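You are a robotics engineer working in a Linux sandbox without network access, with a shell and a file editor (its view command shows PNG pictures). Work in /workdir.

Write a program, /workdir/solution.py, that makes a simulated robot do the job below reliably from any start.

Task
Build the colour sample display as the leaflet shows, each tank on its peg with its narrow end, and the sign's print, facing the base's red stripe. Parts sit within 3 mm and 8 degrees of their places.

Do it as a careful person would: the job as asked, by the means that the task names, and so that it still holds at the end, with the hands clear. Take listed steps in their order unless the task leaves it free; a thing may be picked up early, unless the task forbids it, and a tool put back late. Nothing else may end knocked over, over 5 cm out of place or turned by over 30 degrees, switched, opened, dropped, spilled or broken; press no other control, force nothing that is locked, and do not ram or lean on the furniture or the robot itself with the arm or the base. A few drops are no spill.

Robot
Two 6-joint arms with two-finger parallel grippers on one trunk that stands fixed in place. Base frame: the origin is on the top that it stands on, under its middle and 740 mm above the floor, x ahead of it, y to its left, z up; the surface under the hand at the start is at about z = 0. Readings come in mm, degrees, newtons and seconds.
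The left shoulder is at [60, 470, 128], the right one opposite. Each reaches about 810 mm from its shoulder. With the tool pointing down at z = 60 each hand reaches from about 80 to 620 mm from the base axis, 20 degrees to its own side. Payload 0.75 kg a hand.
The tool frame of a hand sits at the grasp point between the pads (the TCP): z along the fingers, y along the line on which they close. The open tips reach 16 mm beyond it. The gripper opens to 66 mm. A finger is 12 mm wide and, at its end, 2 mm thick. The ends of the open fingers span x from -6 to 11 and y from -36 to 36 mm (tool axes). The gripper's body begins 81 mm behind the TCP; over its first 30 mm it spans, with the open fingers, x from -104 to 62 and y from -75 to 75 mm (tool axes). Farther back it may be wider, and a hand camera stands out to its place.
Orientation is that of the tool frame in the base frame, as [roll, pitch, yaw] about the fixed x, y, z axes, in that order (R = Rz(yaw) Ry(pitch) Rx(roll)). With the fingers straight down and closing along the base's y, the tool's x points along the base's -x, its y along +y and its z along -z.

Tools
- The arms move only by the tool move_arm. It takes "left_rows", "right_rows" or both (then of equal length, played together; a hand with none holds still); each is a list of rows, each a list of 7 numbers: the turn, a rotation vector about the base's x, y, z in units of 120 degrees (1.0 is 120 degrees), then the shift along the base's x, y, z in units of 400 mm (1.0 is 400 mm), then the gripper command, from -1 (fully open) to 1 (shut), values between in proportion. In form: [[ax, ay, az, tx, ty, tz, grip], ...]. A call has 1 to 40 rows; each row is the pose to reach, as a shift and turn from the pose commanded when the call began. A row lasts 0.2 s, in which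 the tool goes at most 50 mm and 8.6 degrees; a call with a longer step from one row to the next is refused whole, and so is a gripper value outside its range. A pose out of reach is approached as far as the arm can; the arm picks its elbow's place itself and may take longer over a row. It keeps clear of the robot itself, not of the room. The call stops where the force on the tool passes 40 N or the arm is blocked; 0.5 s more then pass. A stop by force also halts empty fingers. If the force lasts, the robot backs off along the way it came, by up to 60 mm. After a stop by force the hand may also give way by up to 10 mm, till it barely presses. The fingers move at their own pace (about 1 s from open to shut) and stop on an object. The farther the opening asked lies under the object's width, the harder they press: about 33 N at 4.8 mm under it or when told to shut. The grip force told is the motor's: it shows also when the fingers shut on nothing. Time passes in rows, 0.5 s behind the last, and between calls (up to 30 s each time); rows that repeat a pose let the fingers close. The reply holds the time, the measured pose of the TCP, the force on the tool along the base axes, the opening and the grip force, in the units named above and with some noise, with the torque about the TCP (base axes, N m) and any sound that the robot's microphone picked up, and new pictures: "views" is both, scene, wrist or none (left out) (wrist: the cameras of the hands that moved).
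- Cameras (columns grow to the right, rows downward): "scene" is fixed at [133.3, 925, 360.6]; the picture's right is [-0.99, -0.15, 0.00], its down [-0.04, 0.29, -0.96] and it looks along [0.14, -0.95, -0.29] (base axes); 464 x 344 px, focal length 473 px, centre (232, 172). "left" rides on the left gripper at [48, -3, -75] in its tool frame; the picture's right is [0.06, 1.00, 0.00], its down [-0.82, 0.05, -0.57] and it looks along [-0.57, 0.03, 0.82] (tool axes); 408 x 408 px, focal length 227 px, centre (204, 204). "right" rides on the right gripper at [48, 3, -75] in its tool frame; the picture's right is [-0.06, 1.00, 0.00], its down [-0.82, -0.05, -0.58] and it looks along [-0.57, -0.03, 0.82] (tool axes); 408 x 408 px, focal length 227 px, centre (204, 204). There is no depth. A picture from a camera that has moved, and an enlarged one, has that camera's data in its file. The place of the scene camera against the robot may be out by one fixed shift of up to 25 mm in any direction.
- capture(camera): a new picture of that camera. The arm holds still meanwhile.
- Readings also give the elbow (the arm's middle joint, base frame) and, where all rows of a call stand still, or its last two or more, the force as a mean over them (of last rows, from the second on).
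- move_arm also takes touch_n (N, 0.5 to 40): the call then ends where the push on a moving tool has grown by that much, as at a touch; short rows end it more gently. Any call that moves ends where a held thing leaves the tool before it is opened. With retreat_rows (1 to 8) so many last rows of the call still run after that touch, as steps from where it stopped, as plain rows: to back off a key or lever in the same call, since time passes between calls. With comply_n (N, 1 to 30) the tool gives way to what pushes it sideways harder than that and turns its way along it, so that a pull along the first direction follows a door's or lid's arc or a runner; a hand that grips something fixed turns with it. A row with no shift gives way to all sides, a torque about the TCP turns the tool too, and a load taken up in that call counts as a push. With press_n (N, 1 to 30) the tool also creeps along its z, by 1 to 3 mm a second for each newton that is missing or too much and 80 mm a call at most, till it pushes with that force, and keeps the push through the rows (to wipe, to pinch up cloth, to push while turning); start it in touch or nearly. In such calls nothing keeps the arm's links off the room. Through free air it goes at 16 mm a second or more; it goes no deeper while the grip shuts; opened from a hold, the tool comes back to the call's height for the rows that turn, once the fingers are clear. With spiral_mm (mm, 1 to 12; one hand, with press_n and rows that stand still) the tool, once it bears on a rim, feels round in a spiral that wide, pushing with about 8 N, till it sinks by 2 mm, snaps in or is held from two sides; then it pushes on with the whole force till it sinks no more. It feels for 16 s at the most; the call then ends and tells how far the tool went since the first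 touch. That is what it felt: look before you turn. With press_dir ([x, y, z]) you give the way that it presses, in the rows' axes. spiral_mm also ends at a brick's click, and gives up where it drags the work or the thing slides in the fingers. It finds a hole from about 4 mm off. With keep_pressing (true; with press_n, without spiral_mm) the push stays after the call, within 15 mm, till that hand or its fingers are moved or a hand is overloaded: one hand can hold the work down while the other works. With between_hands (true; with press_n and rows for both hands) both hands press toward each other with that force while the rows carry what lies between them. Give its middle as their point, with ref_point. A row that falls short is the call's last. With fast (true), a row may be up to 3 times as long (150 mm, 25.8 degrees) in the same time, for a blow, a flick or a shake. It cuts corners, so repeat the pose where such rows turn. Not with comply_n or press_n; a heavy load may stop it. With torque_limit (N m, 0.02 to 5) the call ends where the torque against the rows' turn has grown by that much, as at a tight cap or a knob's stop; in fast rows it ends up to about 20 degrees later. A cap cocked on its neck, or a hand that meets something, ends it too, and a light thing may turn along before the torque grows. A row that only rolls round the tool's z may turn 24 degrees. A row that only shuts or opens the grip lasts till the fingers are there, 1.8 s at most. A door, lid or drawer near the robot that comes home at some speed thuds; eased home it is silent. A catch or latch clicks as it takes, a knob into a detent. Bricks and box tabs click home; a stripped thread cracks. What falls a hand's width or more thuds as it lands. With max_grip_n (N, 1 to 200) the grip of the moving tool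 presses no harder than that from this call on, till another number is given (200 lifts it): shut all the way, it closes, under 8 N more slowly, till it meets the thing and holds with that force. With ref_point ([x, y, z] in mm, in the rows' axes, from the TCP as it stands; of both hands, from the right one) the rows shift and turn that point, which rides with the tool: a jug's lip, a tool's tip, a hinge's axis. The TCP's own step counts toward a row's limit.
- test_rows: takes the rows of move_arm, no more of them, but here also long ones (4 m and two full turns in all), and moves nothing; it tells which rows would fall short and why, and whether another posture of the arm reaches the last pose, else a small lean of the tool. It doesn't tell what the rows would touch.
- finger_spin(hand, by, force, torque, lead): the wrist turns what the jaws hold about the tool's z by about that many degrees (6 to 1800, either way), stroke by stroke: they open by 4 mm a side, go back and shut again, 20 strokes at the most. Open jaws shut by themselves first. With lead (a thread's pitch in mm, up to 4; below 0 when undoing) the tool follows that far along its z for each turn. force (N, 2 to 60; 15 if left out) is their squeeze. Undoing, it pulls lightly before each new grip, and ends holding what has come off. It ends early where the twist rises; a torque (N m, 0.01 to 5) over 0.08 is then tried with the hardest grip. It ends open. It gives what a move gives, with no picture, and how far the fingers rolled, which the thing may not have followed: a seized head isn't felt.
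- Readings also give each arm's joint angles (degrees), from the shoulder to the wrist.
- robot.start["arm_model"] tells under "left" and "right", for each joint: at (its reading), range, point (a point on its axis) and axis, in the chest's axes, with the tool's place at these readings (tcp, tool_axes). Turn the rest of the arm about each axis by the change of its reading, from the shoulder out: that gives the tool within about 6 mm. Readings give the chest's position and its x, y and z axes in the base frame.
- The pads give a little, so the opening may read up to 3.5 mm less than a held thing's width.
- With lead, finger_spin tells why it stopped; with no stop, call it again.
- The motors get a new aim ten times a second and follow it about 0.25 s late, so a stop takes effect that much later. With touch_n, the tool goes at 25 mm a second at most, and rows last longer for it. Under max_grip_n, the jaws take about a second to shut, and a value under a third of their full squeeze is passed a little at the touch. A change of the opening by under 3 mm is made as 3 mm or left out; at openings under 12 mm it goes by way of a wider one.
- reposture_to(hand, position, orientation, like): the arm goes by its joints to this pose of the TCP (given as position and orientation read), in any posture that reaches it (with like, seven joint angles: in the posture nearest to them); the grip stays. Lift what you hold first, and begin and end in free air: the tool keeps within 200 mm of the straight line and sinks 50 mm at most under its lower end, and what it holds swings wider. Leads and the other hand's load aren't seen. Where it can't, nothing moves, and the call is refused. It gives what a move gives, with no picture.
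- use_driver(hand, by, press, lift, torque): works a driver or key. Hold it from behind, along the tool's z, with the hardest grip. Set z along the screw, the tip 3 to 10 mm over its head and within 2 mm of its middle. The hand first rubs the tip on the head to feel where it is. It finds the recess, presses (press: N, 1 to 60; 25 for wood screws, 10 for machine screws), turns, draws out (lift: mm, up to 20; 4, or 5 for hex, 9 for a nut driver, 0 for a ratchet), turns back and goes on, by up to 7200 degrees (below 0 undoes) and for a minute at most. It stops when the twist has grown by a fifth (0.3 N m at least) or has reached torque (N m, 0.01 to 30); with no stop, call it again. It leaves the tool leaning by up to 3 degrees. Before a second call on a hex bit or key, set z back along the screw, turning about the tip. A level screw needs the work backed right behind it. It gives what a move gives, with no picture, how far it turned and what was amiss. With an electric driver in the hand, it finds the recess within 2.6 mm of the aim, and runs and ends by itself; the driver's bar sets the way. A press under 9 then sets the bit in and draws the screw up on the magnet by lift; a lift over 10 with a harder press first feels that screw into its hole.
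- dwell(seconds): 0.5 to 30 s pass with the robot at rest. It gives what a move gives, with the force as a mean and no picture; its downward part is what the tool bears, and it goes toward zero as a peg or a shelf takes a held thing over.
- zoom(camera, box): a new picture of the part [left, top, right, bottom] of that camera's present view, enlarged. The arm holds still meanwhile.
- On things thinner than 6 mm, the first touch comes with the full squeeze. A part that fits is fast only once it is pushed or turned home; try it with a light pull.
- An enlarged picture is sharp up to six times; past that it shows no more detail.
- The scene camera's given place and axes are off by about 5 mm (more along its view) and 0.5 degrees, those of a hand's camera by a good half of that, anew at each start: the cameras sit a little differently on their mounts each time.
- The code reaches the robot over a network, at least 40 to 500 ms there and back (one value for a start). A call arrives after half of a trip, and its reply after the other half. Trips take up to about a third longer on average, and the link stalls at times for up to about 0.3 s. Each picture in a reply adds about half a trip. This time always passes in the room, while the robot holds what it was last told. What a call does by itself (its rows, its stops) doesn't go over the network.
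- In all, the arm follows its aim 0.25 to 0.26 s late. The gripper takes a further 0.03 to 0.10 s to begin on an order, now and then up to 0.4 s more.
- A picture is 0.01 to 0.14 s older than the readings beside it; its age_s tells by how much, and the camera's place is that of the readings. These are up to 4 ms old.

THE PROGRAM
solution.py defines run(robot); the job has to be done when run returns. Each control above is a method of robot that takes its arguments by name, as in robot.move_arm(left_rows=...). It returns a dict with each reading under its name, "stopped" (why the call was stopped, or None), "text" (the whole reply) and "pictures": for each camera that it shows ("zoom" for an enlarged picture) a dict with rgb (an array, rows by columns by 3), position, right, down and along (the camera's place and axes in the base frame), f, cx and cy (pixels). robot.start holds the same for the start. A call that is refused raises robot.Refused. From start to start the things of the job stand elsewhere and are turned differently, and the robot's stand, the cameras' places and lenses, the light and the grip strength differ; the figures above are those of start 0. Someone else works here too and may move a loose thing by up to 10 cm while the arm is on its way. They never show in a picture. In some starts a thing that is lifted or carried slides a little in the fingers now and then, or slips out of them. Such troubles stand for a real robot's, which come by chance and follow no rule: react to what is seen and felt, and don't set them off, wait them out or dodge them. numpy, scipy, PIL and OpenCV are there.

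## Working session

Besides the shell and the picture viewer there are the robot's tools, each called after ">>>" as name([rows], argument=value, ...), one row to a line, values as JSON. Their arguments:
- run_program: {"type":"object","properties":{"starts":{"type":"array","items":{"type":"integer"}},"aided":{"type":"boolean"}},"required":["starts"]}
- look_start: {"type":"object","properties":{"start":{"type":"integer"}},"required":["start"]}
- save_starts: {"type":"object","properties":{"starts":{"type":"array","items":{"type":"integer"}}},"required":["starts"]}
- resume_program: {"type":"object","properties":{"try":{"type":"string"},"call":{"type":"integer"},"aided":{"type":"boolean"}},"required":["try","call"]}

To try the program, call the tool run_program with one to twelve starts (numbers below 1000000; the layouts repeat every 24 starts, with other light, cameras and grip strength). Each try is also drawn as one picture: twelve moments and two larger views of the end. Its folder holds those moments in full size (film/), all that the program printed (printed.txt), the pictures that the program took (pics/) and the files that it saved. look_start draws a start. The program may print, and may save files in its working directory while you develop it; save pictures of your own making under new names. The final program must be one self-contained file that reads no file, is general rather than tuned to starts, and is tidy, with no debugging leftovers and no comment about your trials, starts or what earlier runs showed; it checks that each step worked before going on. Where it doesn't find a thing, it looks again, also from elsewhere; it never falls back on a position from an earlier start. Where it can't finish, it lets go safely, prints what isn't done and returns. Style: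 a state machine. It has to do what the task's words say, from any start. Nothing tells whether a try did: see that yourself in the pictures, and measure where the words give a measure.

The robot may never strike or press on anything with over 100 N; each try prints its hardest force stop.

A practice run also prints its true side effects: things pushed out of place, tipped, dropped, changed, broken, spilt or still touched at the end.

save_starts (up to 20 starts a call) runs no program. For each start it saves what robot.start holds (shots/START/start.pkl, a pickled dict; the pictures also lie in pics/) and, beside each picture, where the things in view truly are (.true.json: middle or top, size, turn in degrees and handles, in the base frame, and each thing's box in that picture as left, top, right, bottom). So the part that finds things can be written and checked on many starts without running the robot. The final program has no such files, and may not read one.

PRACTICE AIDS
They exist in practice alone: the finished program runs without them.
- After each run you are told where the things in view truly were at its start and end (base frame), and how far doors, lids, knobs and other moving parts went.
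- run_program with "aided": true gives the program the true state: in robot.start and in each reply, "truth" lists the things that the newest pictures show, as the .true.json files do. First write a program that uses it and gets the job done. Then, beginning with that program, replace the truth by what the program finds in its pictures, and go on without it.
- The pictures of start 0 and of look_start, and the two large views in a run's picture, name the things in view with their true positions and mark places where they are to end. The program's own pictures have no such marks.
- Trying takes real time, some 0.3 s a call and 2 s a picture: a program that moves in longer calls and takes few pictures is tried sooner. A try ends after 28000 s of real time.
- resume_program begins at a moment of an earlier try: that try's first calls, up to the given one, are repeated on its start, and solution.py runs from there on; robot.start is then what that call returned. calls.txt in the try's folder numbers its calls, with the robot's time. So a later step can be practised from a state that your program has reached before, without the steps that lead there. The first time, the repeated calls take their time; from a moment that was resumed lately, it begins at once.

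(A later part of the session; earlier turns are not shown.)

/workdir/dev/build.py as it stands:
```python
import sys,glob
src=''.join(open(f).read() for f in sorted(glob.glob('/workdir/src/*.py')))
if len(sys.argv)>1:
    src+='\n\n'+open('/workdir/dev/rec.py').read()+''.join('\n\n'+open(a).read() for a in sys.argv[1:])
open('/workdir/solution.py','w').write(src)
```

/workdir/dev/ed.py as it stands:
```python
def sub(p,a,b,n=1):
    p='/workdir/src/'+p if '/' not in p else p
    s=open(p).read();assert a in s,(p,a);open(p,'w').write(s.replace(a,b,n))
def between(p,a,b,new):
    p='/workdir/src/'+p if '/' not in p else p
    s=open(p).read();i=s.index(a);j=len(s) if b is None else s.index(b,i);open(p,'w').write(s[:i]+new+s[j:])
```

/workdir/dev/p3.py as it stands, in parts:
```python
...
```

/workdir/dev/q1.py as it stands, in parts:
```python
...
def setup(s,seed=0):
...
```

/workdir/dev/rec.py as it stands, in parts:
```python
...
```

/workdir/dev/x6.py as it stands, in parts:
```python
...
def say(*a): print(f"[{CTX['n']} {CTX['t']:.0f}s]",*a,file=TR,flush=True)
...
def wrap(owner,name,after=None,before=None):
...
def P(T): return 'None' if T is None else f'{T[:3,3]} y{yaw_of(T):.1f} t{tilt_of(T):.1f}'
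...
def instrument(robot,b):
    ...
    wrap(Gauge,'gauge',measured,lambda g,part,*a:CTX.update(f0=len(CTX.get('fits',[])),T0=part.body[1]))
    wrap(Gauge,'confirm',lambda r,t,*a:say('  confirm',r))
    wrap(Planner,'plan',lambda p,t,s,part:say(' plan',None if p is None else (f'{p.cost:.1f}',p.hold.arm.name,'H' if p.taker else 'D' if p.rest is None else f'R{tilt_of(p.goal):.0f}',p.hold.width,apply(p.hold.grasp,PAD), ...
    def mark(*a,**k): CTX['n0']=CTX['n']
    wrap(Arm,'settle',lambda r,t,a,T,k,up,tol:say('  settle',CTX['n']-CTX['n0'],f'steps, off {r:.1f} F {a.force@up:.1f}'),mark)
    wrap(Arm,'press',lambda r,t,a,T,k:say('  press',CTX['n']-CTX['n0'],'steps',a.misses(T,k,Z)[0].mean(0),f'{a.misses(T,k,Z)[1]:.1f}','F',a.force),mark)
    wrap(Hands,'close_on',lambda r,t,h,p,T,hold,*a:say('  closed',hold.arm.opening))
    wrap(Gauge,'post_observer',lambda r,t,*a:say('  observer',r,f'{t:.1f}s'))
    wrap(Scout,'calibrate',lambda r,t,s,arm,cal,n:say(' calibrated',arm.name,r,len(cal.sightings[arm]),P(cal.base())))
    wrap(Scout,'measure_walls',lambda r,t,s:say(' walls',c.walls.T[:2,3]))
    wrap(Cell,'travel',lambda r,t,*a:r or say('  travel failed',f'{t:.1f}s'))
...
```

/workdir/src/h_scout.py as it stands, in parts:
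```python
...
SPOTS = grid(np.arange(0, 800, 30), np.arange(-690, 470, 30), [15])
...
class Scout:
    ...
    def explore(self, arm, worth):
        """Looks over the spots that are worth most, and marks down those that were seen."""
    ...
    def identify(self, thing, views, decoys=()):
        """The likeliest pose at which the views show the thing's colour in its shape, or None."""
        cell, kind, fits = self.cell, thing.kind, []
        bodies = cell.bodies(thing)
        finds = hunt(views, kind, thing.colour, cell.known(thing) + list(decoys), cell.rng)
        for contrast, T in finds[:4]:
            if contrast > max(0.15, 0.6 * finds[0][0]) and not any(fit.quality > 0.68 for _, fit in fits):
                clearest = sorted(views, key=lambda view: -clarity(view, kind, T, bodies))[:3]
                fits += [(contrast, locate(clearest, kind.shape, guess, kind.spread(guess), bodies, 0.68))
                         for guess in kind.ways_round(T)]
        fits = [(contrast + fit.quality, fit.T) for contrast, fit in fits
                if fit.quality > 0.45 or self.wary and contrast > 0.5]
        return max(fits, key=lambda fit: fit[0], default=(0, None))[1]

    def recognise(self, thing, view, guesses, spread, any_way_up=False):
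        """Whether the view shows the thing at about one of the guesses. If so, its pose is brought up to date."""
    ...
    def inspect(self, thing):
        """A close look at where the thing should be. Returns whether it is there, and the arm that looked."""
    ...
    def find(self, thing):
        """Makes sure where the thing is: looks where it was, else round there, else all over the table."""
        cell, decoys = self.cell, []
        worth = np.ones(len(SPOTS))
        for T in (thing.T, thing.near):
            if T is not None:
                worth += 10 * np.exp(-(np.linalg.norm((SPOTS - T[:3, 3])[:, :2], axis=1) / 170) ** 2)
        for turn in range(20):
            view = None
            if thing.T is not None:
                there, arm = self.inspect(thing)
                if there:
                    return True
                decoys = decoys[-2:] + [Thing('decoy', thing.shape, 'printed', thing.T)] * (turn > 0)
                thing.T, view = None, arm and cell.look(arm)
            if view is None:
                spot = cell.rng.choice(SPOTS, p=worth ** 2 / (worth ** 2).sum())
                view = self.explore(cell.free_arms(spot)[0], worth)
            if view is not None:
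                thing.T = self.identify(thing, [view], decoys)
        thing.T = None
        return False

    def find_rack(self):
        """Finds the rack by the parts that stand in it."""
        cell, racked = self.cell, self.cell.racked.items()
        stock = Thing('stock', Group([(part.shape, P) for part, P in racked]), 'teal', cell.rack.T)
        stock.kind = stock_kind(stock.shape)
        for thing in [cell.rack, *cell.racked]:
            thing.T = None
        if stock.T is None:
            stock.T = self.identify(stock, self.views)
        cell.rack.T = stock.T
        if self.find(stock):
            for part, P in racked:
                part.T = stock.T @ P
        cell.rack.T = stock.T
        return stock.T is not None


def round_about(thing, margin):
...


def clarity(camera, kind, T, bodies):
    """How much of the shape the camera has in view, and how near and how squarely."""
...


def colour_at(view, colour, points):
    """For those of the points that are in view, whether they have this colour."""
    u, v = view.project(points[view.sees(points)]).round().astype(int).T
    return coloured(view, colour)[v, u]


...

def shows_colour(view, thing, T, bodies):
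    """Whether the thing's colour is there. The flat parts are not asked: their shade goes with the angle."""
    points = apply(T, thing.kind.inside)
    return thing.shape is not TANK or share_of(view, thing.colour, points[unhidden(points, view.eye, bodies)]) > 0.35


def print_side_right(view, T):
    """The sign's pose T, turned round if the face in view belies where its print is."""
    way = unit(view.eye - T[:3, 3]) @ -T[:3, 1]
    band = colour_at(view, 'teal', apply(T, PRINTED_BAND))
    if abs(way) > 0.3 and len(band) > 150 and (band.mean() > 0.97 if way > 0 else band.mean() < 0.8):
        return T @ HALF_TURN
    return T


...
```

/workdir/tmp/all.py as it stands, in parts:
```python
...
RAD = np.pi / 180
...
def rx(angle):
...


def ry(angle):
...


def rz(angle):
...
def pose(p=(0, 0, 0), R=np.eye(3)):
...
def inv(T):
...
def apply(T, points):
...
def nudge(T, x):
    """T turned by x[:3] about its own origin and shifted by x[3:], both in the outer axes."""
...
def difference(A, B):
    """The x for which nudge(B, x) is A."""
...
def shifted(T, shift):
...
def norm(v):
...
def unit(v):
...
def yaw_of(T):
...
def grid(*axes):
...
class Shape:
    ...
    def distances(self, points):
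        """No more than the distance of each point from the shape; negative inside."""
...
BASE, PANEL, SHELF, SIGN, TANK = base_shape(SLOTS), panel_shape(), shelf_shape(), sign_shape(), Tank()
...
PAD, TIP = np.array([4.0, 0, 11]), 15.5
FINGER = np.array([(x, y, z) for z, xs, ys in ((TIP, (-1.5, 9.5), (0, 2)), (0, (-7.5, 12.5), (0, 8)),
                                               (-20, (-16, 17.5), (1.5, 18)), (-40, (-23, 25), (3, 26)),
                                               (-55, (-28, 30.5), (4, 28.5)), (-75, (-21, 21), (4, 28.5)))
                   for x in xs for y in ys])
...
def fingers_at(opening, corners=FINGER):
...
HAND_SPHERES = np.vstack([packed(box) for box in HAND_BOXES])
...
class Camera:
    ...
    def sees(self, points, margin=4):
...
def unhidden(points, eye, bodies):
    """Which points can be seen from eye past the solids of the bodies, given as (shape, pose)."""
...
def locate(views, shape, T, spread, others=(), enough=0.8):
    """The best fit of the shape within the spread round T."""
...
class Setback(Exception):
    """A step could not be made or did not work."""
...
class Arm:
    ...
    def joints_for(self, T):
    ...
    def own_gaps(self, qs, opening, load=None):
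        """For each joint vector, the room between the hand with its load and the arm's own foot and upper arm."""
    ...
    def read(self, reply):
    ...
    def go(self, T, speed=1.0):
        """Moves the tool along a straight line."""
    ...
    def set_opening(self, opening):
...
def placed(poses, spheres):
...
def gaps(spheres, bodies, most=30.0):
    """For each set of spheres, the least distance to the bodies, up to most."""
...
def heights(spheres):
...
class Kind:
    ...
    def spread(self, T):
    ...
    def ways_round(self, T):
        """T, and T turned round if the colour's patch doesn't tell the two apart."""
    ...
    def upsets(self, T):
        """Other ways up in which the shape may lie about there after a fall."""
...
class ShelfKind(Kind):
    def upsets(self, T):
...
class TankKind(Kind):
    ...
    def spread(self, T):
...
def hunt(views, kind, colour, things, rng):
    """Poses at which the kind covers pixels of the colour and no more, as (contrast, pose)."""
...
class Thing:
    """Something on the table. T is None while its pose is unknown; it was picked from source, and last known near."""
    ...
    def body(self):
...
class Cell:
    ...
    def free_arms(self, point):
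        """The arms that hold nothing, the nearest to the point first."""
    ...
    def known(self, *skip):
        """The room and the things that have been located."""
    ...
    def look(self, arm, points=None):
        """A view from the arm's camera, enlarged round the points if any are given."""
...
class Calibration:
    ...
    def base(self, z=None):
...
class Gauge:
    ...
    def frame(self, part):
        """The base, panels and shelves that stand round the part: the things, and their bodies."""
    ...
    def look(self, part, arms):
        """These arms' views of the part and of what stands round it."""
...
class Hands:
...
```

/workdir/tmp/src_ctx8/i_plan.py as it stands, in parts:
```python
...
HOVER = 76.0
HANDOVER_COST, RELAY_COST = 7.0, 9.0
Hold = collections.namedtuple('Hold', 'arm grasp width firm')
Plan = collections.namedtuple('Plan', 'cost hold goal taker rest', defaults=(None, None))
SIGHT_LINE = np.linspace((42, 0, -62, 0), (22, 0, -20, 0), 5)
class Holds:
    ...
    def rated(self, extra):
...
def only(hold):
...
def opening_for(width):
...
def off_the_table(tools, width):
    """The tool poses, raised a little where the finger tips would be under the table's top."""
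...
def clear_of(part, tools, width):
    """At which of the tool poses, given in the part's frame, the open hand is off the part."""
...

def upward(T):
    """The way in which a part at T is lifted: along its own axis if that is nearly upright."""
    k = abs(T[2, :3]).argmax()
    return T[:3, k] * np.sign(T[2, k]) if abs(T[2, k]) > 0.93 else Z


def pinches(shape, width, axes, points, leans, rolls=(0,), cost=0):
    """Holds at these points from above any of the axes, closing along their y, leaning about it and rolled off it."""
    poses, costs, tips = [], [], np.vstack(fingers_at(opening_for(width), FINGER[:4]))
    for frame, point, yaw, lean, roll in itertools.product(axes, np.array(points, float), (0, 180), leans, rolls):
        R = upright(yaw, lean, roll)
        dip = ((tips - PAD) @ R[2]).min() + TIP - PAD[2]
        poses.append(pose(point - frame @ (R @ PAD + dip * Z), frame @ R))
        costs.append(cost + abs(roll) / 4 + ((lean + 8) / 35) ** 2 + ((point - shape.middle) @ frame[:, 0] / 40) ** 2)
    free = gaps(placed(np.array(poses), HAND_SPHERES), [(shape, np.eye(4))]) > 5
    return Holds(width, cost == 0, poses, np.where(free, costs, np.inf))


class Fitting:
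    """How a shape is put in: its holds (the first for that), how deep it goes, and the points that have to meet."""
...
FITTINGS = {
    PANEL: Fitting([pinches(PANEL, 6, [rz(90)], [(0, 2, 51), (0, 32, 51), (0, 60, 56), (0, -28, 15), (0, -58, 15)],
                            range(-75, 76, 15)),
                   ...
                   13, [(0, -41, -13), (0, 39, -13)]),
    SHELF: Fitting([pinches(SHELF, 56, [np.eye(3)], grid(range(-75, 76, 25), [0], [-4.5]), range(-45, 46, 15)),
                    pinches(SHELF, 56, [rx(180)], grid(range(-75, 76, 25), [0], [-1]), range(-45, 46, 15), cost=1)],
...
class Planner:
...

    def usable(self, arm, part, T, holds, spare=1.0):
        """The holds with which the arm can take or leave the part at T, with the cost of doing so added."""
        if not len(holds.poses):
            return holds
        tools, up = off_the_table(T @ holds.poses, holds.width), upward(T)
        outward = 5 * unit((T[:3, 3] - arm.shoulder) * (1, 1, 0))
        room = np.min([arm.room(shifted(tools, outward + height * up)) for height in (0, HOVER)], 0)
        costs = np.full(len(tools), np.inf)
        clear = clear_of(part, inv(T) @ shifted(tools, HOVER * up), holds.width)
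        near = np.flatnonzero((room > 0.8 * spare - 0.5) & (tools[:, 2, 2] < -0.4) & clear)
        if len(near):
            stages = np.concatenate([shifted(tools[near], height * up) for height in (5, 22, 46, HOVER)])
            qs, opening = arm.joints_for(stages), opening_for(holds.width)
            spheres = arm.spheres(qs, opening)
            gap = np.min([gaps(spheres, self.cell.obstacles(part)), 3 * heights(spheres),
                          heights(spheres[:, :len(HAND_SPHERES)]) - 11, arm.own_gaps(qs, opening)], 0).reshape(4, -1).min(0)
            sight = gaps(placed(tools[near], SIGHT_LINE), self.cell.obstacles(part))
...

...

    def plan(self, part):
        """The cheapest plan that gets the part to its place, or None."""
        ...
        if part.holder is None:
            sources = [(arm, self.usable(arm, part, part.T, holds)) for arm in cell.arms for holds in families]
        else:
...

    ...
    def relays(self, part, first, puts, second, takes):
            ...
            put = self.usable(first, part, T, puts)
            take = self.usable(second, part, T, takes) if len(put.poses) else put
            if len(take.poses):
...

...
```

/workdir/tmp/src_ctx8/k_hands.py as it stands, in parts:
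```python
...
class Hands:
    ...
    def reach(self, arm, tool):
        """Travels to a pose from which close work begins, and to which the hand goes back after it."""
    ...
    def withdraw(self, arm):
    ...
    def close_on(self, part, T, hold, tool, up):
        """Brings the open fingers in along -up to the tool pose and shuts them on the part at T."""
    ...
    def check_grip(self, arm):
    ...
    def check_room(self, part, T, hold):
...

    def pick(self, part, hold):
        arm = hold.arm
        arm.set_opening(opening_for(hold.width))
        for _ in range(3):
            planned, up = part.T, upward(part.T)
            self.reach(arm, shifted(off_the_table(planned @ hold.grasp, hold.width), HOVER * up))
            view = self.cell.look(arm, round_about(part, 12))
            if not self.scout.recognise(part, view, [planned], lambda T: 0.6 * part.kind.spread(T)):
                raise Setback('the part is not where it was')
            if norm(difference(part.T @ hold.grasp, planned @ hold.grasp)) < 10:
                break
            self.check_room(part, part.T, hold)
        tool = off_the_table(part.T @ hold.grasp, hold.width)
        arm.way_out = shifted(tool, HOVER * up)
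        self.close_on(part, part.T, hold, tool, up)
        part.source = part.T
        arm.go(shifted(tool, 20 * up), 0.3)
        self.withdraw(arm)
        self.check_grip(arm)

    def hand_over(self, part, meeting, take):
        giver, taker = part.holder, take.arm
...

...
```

View /workdir/tmp/o.png

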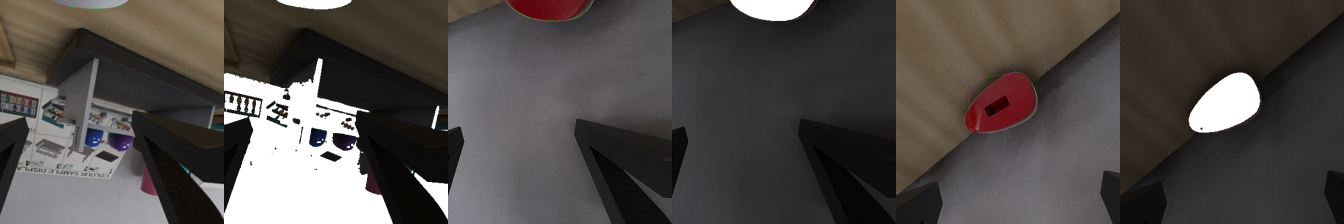

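```bash
cd /workdir; cat > dev/e1.py <<'E'
from ed import *
between('i_plan.py','def upward(T):','def pinches(','''def way_in(tools):
    """From where the hand comes to take a part: above, but in the plane of its pads and with the part in view."""
    angle = np.minimum(np.arctan2(-tools[..., 2, 0], -tools[..., 2, 2]), 25 * RAD)[..., None]
    return -tools[..., :3, 0] * np.sin(angle) - tools[..., :3, 2] * np.cos(angle)


''')
sub('i_plan.py','''((point - shape.middle) @ frame[:, 0] / 40) ** 2)''','''((point - balance) @ frame[:, 0] / 40) ** 2)''')
sub('i_plan.py','''    poses, costs, tips = [], [], np.vstack(fingers_at(opening_for(width), FINGER[:4]))
''','''    poses, costs, tips = [], [], np.vstack(fingers_at(opening_for(width), FINGER[:4]))
    balance = PANEL_BALANCE if shape is PANEL else shape.middle
''')
sub('i_plan.py','''HANDOVER_COST, RELAY_COST = 7.0, 9.0
''','''HANDOVER_COST, RELAY_COST = 7.0, 9.0
PANEL_BALANCE = np.array([0, 14, 33])
''')
between('i_plan.py','    PANEL: Fitting(','    SHELF: Fitting(','''    PANEL: Fitting([pinches(PANEL, 6, [rz(90)], grid([0], (-2, 14, 32, 60), [51]).tolist() + [(0, -28, 15), (0, -58, 15)],
                            range(-75, 76, 15)),
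                    pinches(PANEL, 6, [rz(90)], [(0, 61, 87)], range(-60, 61, 15), cost=1),
                    pinches(PANEL, 30, ry([-90, 90]) @ rz([-90, 90]), [(0, -64, 15)], range(-30, 31, 15), cost=1),
                    pinches(PANEL, 24, ry([-90, 90]), [(0, 61, 84)], range(-30, 31, 15), cost=2)],
                   13, [(0, -41, -13), (0, 39, -13)]),
''')
between('i_plan.py','    def usable(self','    def plan(self','''    def usable(self, arm, part, T, holds, taking=False, spare=1.0):
        """The holds with which the arm can leave the part at T, or take it, with the cost of doing so added."""
        if not len(holds.poses):
            return holds
        tools, obstacles = off_the_table(T @ holds.poses, holds.width), self.cell.obstacles(part)
        ups = way_in(tools) if taking else np.tile(Z, (len(tools), 1))
        outward = 5 * unit((T[:3, 3] - arm.shoulder) * (1, 1, 0))
        room = np.min([arm.room(shifted(tools, outward + shift)) for shift in (0, HOVER * ups, HOVER * Z)], 0)
        costs = np.full(len(tools), np.inf)
        clear = clear_of(part, inv(T) @ shifted(tools, HOVER * ups), holds.width)
        near = np.flatnonzero((room > 0.8 * spare - 0.5) & (tools[:, 2, 2] < -0.4) & clear)
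        if len(near):
            stages = np.concatenate([shifted(tools[near], height * ups[near]) for height in (5, 22, 46, HOVER)])
            qs, opening = arm.joints_for(stages), opening_for(holds.width)
            spheres = arm.spheres(qs, opening)
            gap = np.min([gaps(spheres, obstacles), 3 * heights(spheres), heights(spheres[:, :len(HAND_SPHERES)]) - 11,
                          arm.own_gaps(qs, opening)], 0).reshape(4, -1).min(0)
            sight = gaps(placed(tools[near], SIGHT_LINE), obstacles)
            awkward = 12 / np.maximum(room[near], 0.3) + 14 / np.maximum(gap, 0.5) + np.maximum(14 - sight, 0) / 3
            costs[near] = np.where(gap > 2 * spare - 1.5, awkward, np.inf)
        for other, hold in self.failed:
            if other is part and hold.arm is arm:
                costs += 3 * (abs(difference(holds.poses, hold.grasp)).max(1) < 12)
        return holds.rated(costs)

    def suits(self, part, T, hold):
        """Whether the part, if held, can be left at T by this hold, or else be taken there."""
        return len(self.usable(hold.arm, part, T, only(hold), part.holder is None, 0).poses) > 0

''')
sub('i_plan.py','self.usable(arm, part, part.T, holds)) for arm','self.usable(arm, part, part.T, holds, True)) for arm')
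sub('i_plan.py','take = self.usable(second, part, T, takes) if','take = self.usable(second, part, T, takes, True) if')
between('k_hands.py','    def pick(self','    def hand_over(','''    def pick(self, part, hold):
        arm = hold.arm
        arm.set_opening(opening_for(hold.width))
        for _ in range(3):
            planned, tool = part.T, off_the_table(part.T @ hold.grasp, hold.width)
            self.reach(arm, shifted(tool, HOVER * way_in(tool)))
            view = self.cell.look(arm, round_about(part, 12))
            if not self.scout.recognise(part, view, [planned], lambda T: 0.6 * part.kind.spread(T)):
                raise Setback('the part is not where it was')
            if norm(difference(part.T @ hold.grasp, planned @ hold.grasp)) < 10:
                break
            self.check_room(part, part.T, hold)
        tool = off_the_table(part.T @ hold.grasp, hold.width)
        arm.way_out = shifted(tool, HOVER * way_in(tool))
        self.close_on(part, part.T, hold, tool, way_in(tool))
        part.source, arm.way_out = part.T, shifted(tool, HOVER * Z)
        arm.go(shifted(tool, 20 * Z), 0.3)
        self.withdraw(arm)
        self.check_grip(arm)

''')
between('h_scout.py','def shows_colour(','def print_side_right','''def shows_colour(view, thing, T, bodies):
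    """Whether the thing's colour is there. The shade of flat parts goes with the angle, and the sign's hue as well."""
    points = apply(T, thing.kind.inside)
    points = points[view.sees(points)]
    marks = unhidden(points, view.eye, bodies)
    if thing.shape in (TANK, PANEL, SHELF):
        marks &= colour_at(view, thing.colour if thing.shape is TANK else 'grey', points)
    return marks.sum() > 0.35 * (len(marks) + 1)


''')
sub('h_scout.py','''                if fit.quality > 0.45 or self.wary and contrast > 0.5]''','''                if (fit.quality > 0.45 or self.wary and contrast > 0.5)]''')
sub('h_scout.py','''                if (fit.quality > 0.45 or self.wary and contrast > 0.5)]''','''                if fit.quality > 0.45 or self.wary and contrast > 0.5]''')
E
python3 -c "import sys;sys.path.insert(0,'dev');exec(open('dev/e1.py').read())"; grep -n "upward" src/*.py dev/x*.py dev/q*.py; cat dev/q1.py dev/q3.py; sed -n '/def identify/,/def inspect/p' src/h_scout.py
```

```text
"""plans every part of every layout from the true places, with noise"""
from fake import *
LAY=pickle.load(open('/workdir/tmp/layouts.pkl','rb'))
def setup(s,seed=0):
    f=Fake(s);c=Cell(f);sc=Scout(c);T=LAY[s];g=lambda n:[t for t in T if n in t['name']];rng=np.random.default_rng(seed);c.rng=rng
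    P=lambda t,z:pose((*(t['centre'][:2]+rng.normal(0,1.5,2)),z),rz(t['yaw']+rng.normal(0,.5)))
    for a in c.arms: a.slop=0;a.errors=rng.normal(size=len(ERROR_SPREAD))*ERROR_SPREAD*0.7
    c.base.T=P(g('base')[0],20);c.sign.T=P(g('sign')[0],4);c.rack.T=c.sign.T@inv(IN_RACK[2])
    for p,R in zip(c.panels,IN_RACK): p.T=c.rack.T@R
    for p,t in zip(c.shelves,g('pegged')):
        p.T=P(t,max(6,t['centre'][2]-1.2))
        if t['tilt']>2:
            r=min((apply(inv(p.T),np.array(x['centre'])) for x in g('rest')),key=norm);a=t['tilt']+rng.normal(0,1)
            p.T=p.T@pose(R=rx(a*np.sign(r[1])) if a>13 else ry(-a*np.sign(r[0])) if abs(r[0])>50 else rx(a*np.sign(r[1])))
    for p in c.tanks: t=g(p.colour+' sample')[0];p.T=P(t,0)
    c.leaflet.T=P(g('leaflet')[0],0)@pose((0,-95,0)) if g('leaflet') else pose((LEAF.get(s,(570,0))+(0,)),rz(-90))
    c.walls.T=pose((785,min(-585,min(p.T[1,3] for p in c.tanks)-85),0))
    rests=[(solid_shape(grid((-85,85),(-18,18),(0,16))),P(t,0)) for t in g('rest')]
    sc.bare=lambda pts:np.all([sh.distances(apply(inv(T),pts.reshape(-1,3)))>8 for sh,T in rests],0).reshape(pts.shape[:-1])
    if s in TRUE: c.leaflet.T,c.walls.T=TRUE[s]
    return c,sc,Planner(c,sc)
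LEAF={};TRUE=pickle.load(open('/workdir/tmp/true_room.pkl','rb')) if os.path.exists('/workdir/tmp/true_room.pkl') else {}
if __name__=='__main__':
  for s in map(int,sys.argv[1:]):
   for seed in range(int(os.environ.get('N',2))):
    c,sc,pl=setup(s,seed);out=[];t=time.time()
    for p in c.parts:
        plan=pl.plan(p)
        out.append('NONE' if plan is None else f"{plan.hold.arm.name[0]}{'H' if plan.taker else '' if plan.rest is None else 'R'}{plan.cost:.0f}")
        p.T=c.base.T@p.place
    print(s,' '.join(out),f'{time.time()-t:.0f}s',flush=True)
"""plans for fallen tanks, followed through"""
from q1 import *
for s in map(int,sys.argv[1:]):
    c,sc,pl=setup(s,0);rng=c.rng
    for p in c.panels+c.shelves: p.T=c.base.T@p.place
    for p in c.tanks:
        t=time.time();roll=rng.choice([103,103,125,139,167])*rng.choice([-1,1])
        p.T=pose(p.T[:3,3],rz(rng.uniform(0,360)))@lying(TANK,rx(8)@ry(roll))[0];out=[]
        for k in range(3):
            plan=pl.plan(p)
            if plan is None: out.append('NONE');break
            r=tilt_of(plan.goal);tool=p.T@plan.hold.grasp
            out.append(f"{plan.hold.arm.name[0]} w{plan.hold.width} cost {plan.cost:.0f} pick tilt {180-tilt_of(tool):.0f} left {r:.0f} put tilt {180-tilt_of(plan.goal@plan.hold.grasp):.0f}")
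            if r<45: break
            p.T=plan.rest@lying(TANK,rx(8)@ry(103*np.sign((inv(plan.rest)@plan.goal)[0,2])))[0]
        print(s,p.colour,roll,' | '.join(out),f'{time.time()-t:.0f}s',flush=True)
        p.T=c.base.T@p.place
    def identify(self, thing, views, decoys=()):
        """The likeliest pose at which the views show the thing's colour in its shape, or None."""
        cell, kind, fits = self.cell, thing.kind, []
        bodies = cell.bodies(thing)
        finds = hunt(views, kind, thing.colour, cell.known(thing) + list(decoys), cell.rng)
        for contrast, T in finds[:4]:
            if contrast > max(0.15, 0.6 * finds[0][0]) and not any(fit.quality > 0.68 for _, fit in fits):
                clearest = sorted(views, key=lambda view: -clarity(view, kind, T, bodies))[:3]
                fits += [(contrast, locate(clearest, kind.shape, guess, kind.spread(guess), bodies, 0.68))
                         for guess in kind.ways_round(T)]
        fits = [(contrast + fit.quality, fit.T) for contrast, fit in fits
                if fit.quality > 0.45 or self.wary and contrast > 0.5]
        return max(fits, key=lambda fit: fit[0], default=(0, None))[1]

    def recognise(self, thing, view, guesses, spread, any_way_up=False):
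        """Whether the view shows the thing at about one of the guesses. If so, its pose is brought up to date."""
        def fits(poses):
            return [locate([view], thing.shape, T, spread(T), bodies, 0.75) for T in poses]

        bodies = self.cell.bodies(thing)
        best = max(fits(guesses), key=lambda fit: fit.score)
        if any_way_up and best.quality < 0.86 and shows_colour(view, thing, best.T, bodies):
            best = max([best] + fits(thing.kind.upsets(best.T)), key=thing.kind.merit)
        if best.quality < 0.55 or best.found < 20 or not shows_colour(view, thing, best.T, bodies):
            return False
        thing.T = best.T
        return True

    def inspect(self, thing):
```

```bash
cd /workdir; cat > dev/e1.py <<'E'
from ed import *
between('h_scout.py','    def identify(self','    def inspect(self','''    def identify(self, thing, views, decoys=()):
        """The likeliest pose at which the views show the thing's colour in its shape, or None."""
        cell, kind, fits = self.cell, thing.kind, []
        bodies = cell.bodies(thing)
        finds = hunt(views, kind, thing.colour, cell.known(thing) + list(decoys), cell.rng)
        for contrast, T in finds[:4]:
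            if contrast > max(0.15, 0.6 * finds[0][0]) and not any(quality > 0.68 for _, quality, _ in fits):
                clearest = sorted(views, key=lambda view: -clarity(view, kind, T, bodies))[:3]
                for guess in kind.ways_round(T):
                    fit = locate(clearest, kind.shape, guess, kind.spread(guess), bodies, 0.68)
                    fits.append((contrast, fit.quality - sunk(kind, fit.T, bodies), fit.T))
        fits = [(contrast + quality, T) for contrast, quality, T in fits
                if quality > 0.45 or self.wary and contrast > 0.5]
        return max(fits, key=lambda fit: fit[0], default=(0, None))[1]

    def recognise(self, thing, view, guesses, spread, fallen=False):
        """Whether the view shows the thing at about one of the guesses. If so, its pose is brought up to date."""
        def fits(poses):
            return [locate([view], thing.shape, T, spread(T), bodies, 0.75) for T in poses]

        bodies = self.cell.bodies(thing)
        best = max(fits(guesses), key=lambda fit: fit.score)
        if fallen and best.quality < 0.86 and shows_colour(view, thing, best.T, bodies):
            best = max([best] + fits(thing.kind.upsets(best.T)), key=thing.kind.merit)
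        least = 0.67 if fallen and thing.shape in (PANEL, SHELF, SIGN) else 0.55
        if best.quality < least or best.found < 20 or not shows_colour(view, thing, best.T, bodies):
            return False
        thing.T = best.T
        return True

''')
between('h_scout.py','        cell, decoys = self.cell, []','    def find_rack(','''        cell, misses, decoys = self.cell, [], {}
        worth = np.ones(len(SPOTS))
        for T in (thing.T, thing.near):
            if T is not None:
                worth += 10 * np.exp(-(np.linalg.norm((SPOTS - T[:3, 3])[:, :2], axis=1) / 170) ** 2)
        for turn in range(20):
            view = None
            if thing.T is not None:
                there, arm = self.inspect(thing)
                if there:
                    return True
                middle = apply(thing.T, thing.shape.middle)
                if any(norm(middle - miss) < 35 for miss in misses):
                    decoys[turn] = Thing('decoy', thing.shape, 'printed', thing.T)
                misses += [middle] * (turn > 0)
                thing.T, view = None, arm and cell.look(arm)
            if view is None:
                spot = cell.rng.choice(SPOTS, p=worth ** 2 / (worth ** 2).sum())
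                view = self.explore(cell.free_arms(spot)[0], worth)
            if view is not None:
                thing.T = self.identify(thing, [view], [decoys[since] for since in decoys if since > turn - 7])
        thing.T = None
        return False

''')
sub('h_scout.py','''def colour_at(view''','''def sunk(kind, T, bodies):
    """The share of the shape that would be inside the table or the bodies."""
    points = apply(T, kind.inside)
    return (np.min([points[:, 2]] + [shape.distances(apply(inv(P), points)) for shape, P in bodies], 0) < -2.5).mean()


def colour_at(view''')
E
python3 -c "import sys;sys.path.insert(0,'dev');exec(open('dev/e1.py').read())"; cd dev; python3 p3.py 18_2 panel 81 82 87 89 101 123 109 154 150 | grep -e '->' -e '^[0-9]*.\[' | cut -c1-150
cat > q4.py <<'E'
"""plans for fallen panels and shelves, followed through"""
from q1 import *
def follow(c,pl,p):
    out=[]
    for k in range(4):
        plan=pl.plan(p)
        if plan is None: out.append('NONE');break
        h=plan.hold;out.append(f"{h.arm.name[0]}{h.width:.0f}{'H' if plan.taker else 'D' if plan.rest is None else 'R'}{plan.cost:.0f}")
        if p.holder: p.holder.part=None;p.holder=None
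        if plan.taker: a=plan.taker.arm;a.part,a.hold,a.grasp,p.holder=p,plan.taker,plan.taker.grasp,a
        elif plan.rest is not None: p.T=plan.rest
        else: break
    if p.holder: p.holder.part=None;p.holder=None
    return '>'.join(out)
for s in map(int,sys.argv[1:]):
    c,sc,pl=setup(s,0);rng=c.rng;K=c.rack.T;t=time.time();out=[]
    def lean(x,a,z=0): return K@pose((x,9+rng.normal(0,12),z),rz(rng.normal(0,3))@ry(a))@pose((0,0,13))
    p=c.panels[0]
    for T in (lean(0,38),lean(0,-25)): p.T=T;out.append(follow(c,pl,p))
    p.T=c.base.T@p.place;p=c.panels[1]
    for T in (lean(-45,57),lean(-50,90,3),lean(-45,-100,6)): p.T=T;out.append(follow(c,pl,p))
    p.T=c.base.T@p.place
    for p in c.shelves:
        p.T=pose(p.T[:3,3]*(1,1,0)+rng.normal(0,10,3)*(1,1,0),rz(yaw_of(p.T)+rng.normal(0,15)))@pose(12*Z,rx(180+rng.normal(0,8)));out.append(follow(c,pl,p));p.T=c.base.T@p.place
    print(s,' | '.join(out),f'{time.time()-t:.0f}s',flush=True)
E
(python3 q4.py 0 2 4 6 8 10 12 14 > ../tmp/a.txt 2>&1 &) ; python3 q4.py 1 3 5 7 9 11 13 15; sleep 5; cat ../tmp/a.txt
```

```text
81 [(0.66, array([270., 274.,  18.]), 96, 100), (0.54, array([268., 281.,  57.]), 96, 62), (0.5, array([292., 277.,  47.]), -97, 57), (0.46, array([26
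  -> [269.25 291.66  64.83] -83.3 38.0 q 0.82 190 [([270.0, 289.0, 64.0], 38), ([294.0, 370.0, 64.0], 0)]
82 [(0.68, array([267., 298.,  73.]), -79, 31), (0.59, array([268., 271.,  20.]), -84, 96), (0.54, array([297., 292.,  73.]), 79, 41), (0.53, array([2
  -> [269.4  291.86  65.03] -83.4 38.2 q 0.84 169 [([270.0, 289.0, 64.0], 38), ([294.0, 370.0, 64.0], 0)]
87 [(0.59, array([272., 284.,  54.]), -80, 50), (0.46, array([268., 301.,  76.]), 95, 25), (0.45, array([284., 271.,   4.]), -76, 86), (0.42, array([2
  -> [270.98 288.5   54.45] -80.4 47.9 q 0.74 59 [([270.0, 289.0, 64.0], 38), ([294.0, 370.0, 64.0], 0)]
89 [(0.56, array([270., 283.,  53.]), -81, 55), (0.44, array([269., 313.,  72.]), -97, 31), (0.39, array([281., 282.,  52.]), 52, 60), (0.39, array([2
  -> [269.85 291.15  65.1 ] -83.4 38.4 q 0.80 58 [([270.0, 289.0, 64.0], 38), ([294.0, 370.0, 64.0], 0)]
101 [(0.57, array([271., 284.,  54.]), -81, 49), (0.45, array([288., 282.,  13.]), -81, 57), (0.43, array([264., 281.,  64.]), 88, 53), (0.4, array([3
  -> [267.53 290.93  69.89] -84.0 36.3 q 0.81 76 [([270.0, 289.0, 64.0], 38), ([294.0, 370.0, 64.0], 0)]
123 [(0.62, array([268., 287.,  66.]), -83, 44), (0.42, array([260., 274.,   4.]), -82, 84), (0.4, array([261., 273.,  14.]), 94, 79), (0.39, array([2
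  -> [269.2  308.89  63.07] -84.6 42.8 q 0.56 43 [([270.0, 289.0, 64.0], 38), ([294.0, 370.0, 64.0], 0)]
109 [(0.51, array([271., 323.,  68.]), -82, 38), (0.5, array([281., 340.,  55.]), -82, 69), (0.47, array([249., 281.,  12.]), -83, 70), (0.46, array([
  -> [266.78 274.1   48.48] 92.0 64.3 q 0.52 33 [([270.0, 289.0, 64.0], 38), ([294.0, 370.0, 64.0], 0)]
154 [(0.26, array([ 666., -273.,   15.]), 112, 64), (0.13, array([ 568., -313.,   -4.]), 2, 90), (0.12, array([ 631., -251.,    5.]), 76, 80), (0.1, a
150 [(0.37, array([ 741., -268.,   21.]), 154, 90), (0.37, array([ 688., -234.,   53.]), 163, 61), (0.35, array([ 768., -274.,   52.]), 143, 59), (0.3
  -> [ 752.58 -270.16   22.11] 154.6 93.2 q 0.69 18 [([270.0, 289.0, 64.0], 38), ([294.0, 370.0, 64.0], 0)]
1 l6D10 | l6D11 | l24H15>r6D1 | l30H17>r6D1 | NONE | l56H12>r56D1 | r56H11>l56D1 5s
3 l6D7 | l24H16>r6D1 | l24H18>r6D1 | l30H17>r6D1 | NONE | l56H10>r56D1 | r56H10>l56D1 6s
5 l6D6 | l6D9 | l6H40>r6D2 | l30H17>r6D1 | NONE | l56H12>r56D1 | r56H10>l56D1 6s
7 l6D7 | l6D13 | l24H16>r6D1 | l30H17>r6D1 | NONE | l56H12>r56D1 | r56H11>l56D1 6s
9 l6D10 | l6D8 | l24H32>r6H9>l6D1 | l30H17>r6D1 | NONE | l56H13>r56D2 | r56H11>l56D1 10s
11 l6H14>r6D2 | l6H17>r6D1 | NONE | l30H33>r6H8>l6D1 | NONE | l56H11>r56D1 | r56H11>l56D1 13s
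13 l6D6 | l6D11 | l24H23>r6D1 | l30H18>r6D1 | NONE | l56H11>r56D1 | r56H11>l56D1 8s
15 l6D11 | l24H18>r6D1 | l24H31>r6H9>l6D1 | l30H34>r6H9>l6D1 | NONE | l56H11>r56D1 | r56H11>l56D1 12s
0 l6D8 | l6D10 | l24H36>r6H13>l6D4 | l30H19>r6D1 | NONE | l56H11>r56D1 | r56H11>l56D1 7s
2 l6D6 | l6D8 | l24H15>r6D1 | l30H17>r6D1 | NONE | l56H10>r56D1 | r56H12>l56D1 5s
4 l6D7 | l6D17 | l24H16>r6D1 | l30H17>r6D1 | NONE | l56H11>r56D1 | r56H11>l56D1 6s
6 l6D8 | l6D11 | l24H33>r6H9>l6D1 | l30H18>r6D1 | NONE | l56H26>r56H8>l56D1 | r56H11>l56D1 14s
8 l6D9 | l6D9 | l24H18>r6D2 | l30H17>r6D1 | NONE | l56H11>r56D1 | r56H11>l56D1 9s
10 l6D7 | l6D16 | l24H16>r6D1 | l30H17>r6D1 | NONE | l56H11>r56D1 | r56H11>l56D1 5s
12 l6H14>r6D1 | l6H18>r6D1 | l24H32>r6H10>l6D1 | l30H33>r6H8>l6D1 | NONE | l56H11>r56D1 | r56H11>l56D1 15s
14 l6D10 | l6D9 | l24H16>r6D1 | l30H18>r6D2 | NONE | l56H11>r56D1 | r56H11>l56D1 5s
```

```bash
cd /workdir; cat > dev/x10.py <<'E'
def forced(robot,b):
    c=b.cell;rng=np.random.default_rng(int(robot.start['left_position'][0]*10+robot.start['right_position'][0]*1000));pick=Hands.pick
    c.parts=c.panels+c.shelves+[c.sign];todo=c.panels+[c.shelves[rng.integers(2)],c.sign]
    def picked(s,part,hold):
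        pick(s,part,hold);a=hold.arm
        if part in todo:
            todo.remove(part);k=rng.choice([0.3,3,8])
            tool=nudge(shifted(a.tool,rng.uniform(-35,5)*Z),np.r_[rng.normal(0,k/2,2),0,rng.normal(0,k,2),0])
            if part.shape is SHELF: tool=a.tool@pose(PAD,rx(rng.choice([-35,35])))@pose(-PAD)
            if a.room(tool)>3: a.go(tool,0.5)
            say('FORCED DROP',part.name,k,P(part.body[1]));a.set_opening(hold.width+5);a.set_opening(0);s.check_grip(a)
    Hands.pick=picked
    def truth(s,*a):
        p=b.part
        if p is not None: say('   truth',[(t['centre'],t['yaw'],t['tilt']) for t in CTX['last'].get('truth') or [] if {PANEL:'side panel',SHELF:'pegged',SIGN:'header'}.get(p.shape,'?') in t['name']])
    wrap(Scout,'recognise',lambda *a:truth(*a))
HOOKS={'cell':forced}
E
sed -i 's/len(cal.sightings\[arm\])/cal.agreement(arm),sum(v.arm is arm for v in cal.sightings)/' dev/x6.py; python3 dev/build.py dev/x6.py dev/x10.py; cd dev; timeout 500 python3 f1.py 3 2>&1 | tail -5; cat f1.py | head -30
```

```text
3 13 calls 535 rows 2355 55s ['shelf: the fingers did not get round the part', 'shelf: the fingers did not get round the part', 'purple tank: the fingers did not get round the part', 'purple tank: the fingers did not get round the part', 'black tank: the fingers did not get round the part', 'white tank: the fingers did not get round the part']
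"""dry run of the whole state machine against the kinematic stand-in, with edge finding stubbed"""
from q1 import *
import fake,lib
class F(Fake):
    def move_arm(s,**k):
        r=super().move_arm(**k)
        for n in('left','right'):
            if s.r[n+'_opening']<.1: s.r[n+'_opening']=r[n+'_opening']=s.width-1
        return r
    def zoom(s,camera,box): return {'pictures':{'zoom':s.capture(camera)['pictures'][camera]}}
lib.locate=lambda V,sh,T,*a,**k:Fit(T,np.eye(6),np.ones(100))
lib.View.edges_across=lambda s,uv,n,r:(np.zeros(len(uv)),np.ones(len(uv)))
lib.shows_colour=lambda *a:True
lib.print_side_right=lambda v,T:T
import q1;q1.Fake=F
for s in map(int,sys.argv[1:]):
    lib.Gauging.home=lambda s,a=0:True;c,sc,pl=setup(s);b=Builder(c.robot);b.cell,b.scout,b.planner,b.hands=c,sc,pl,Hands(c,sc,pl);t=time.time();ev=[]
    co=b.hands.close_on
    def close(part,T,hold,*a): c.robot.width=hold.width;co(part,T,hold,*a)
    b.hands.close_on=close;rec=b.recover
    def recover(e): ev.append(f'{b.part.name}: {e}');return rec(e)
    b.recover=recover;b.survey=b.choose_part;b.run()
    print(s,sum(p.seated for p in c.parts),'calls',c.robot.calls,'rows',c.robot.rows,f'{time.time()-t:.0f}s',ev[:6],flush=True)
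```

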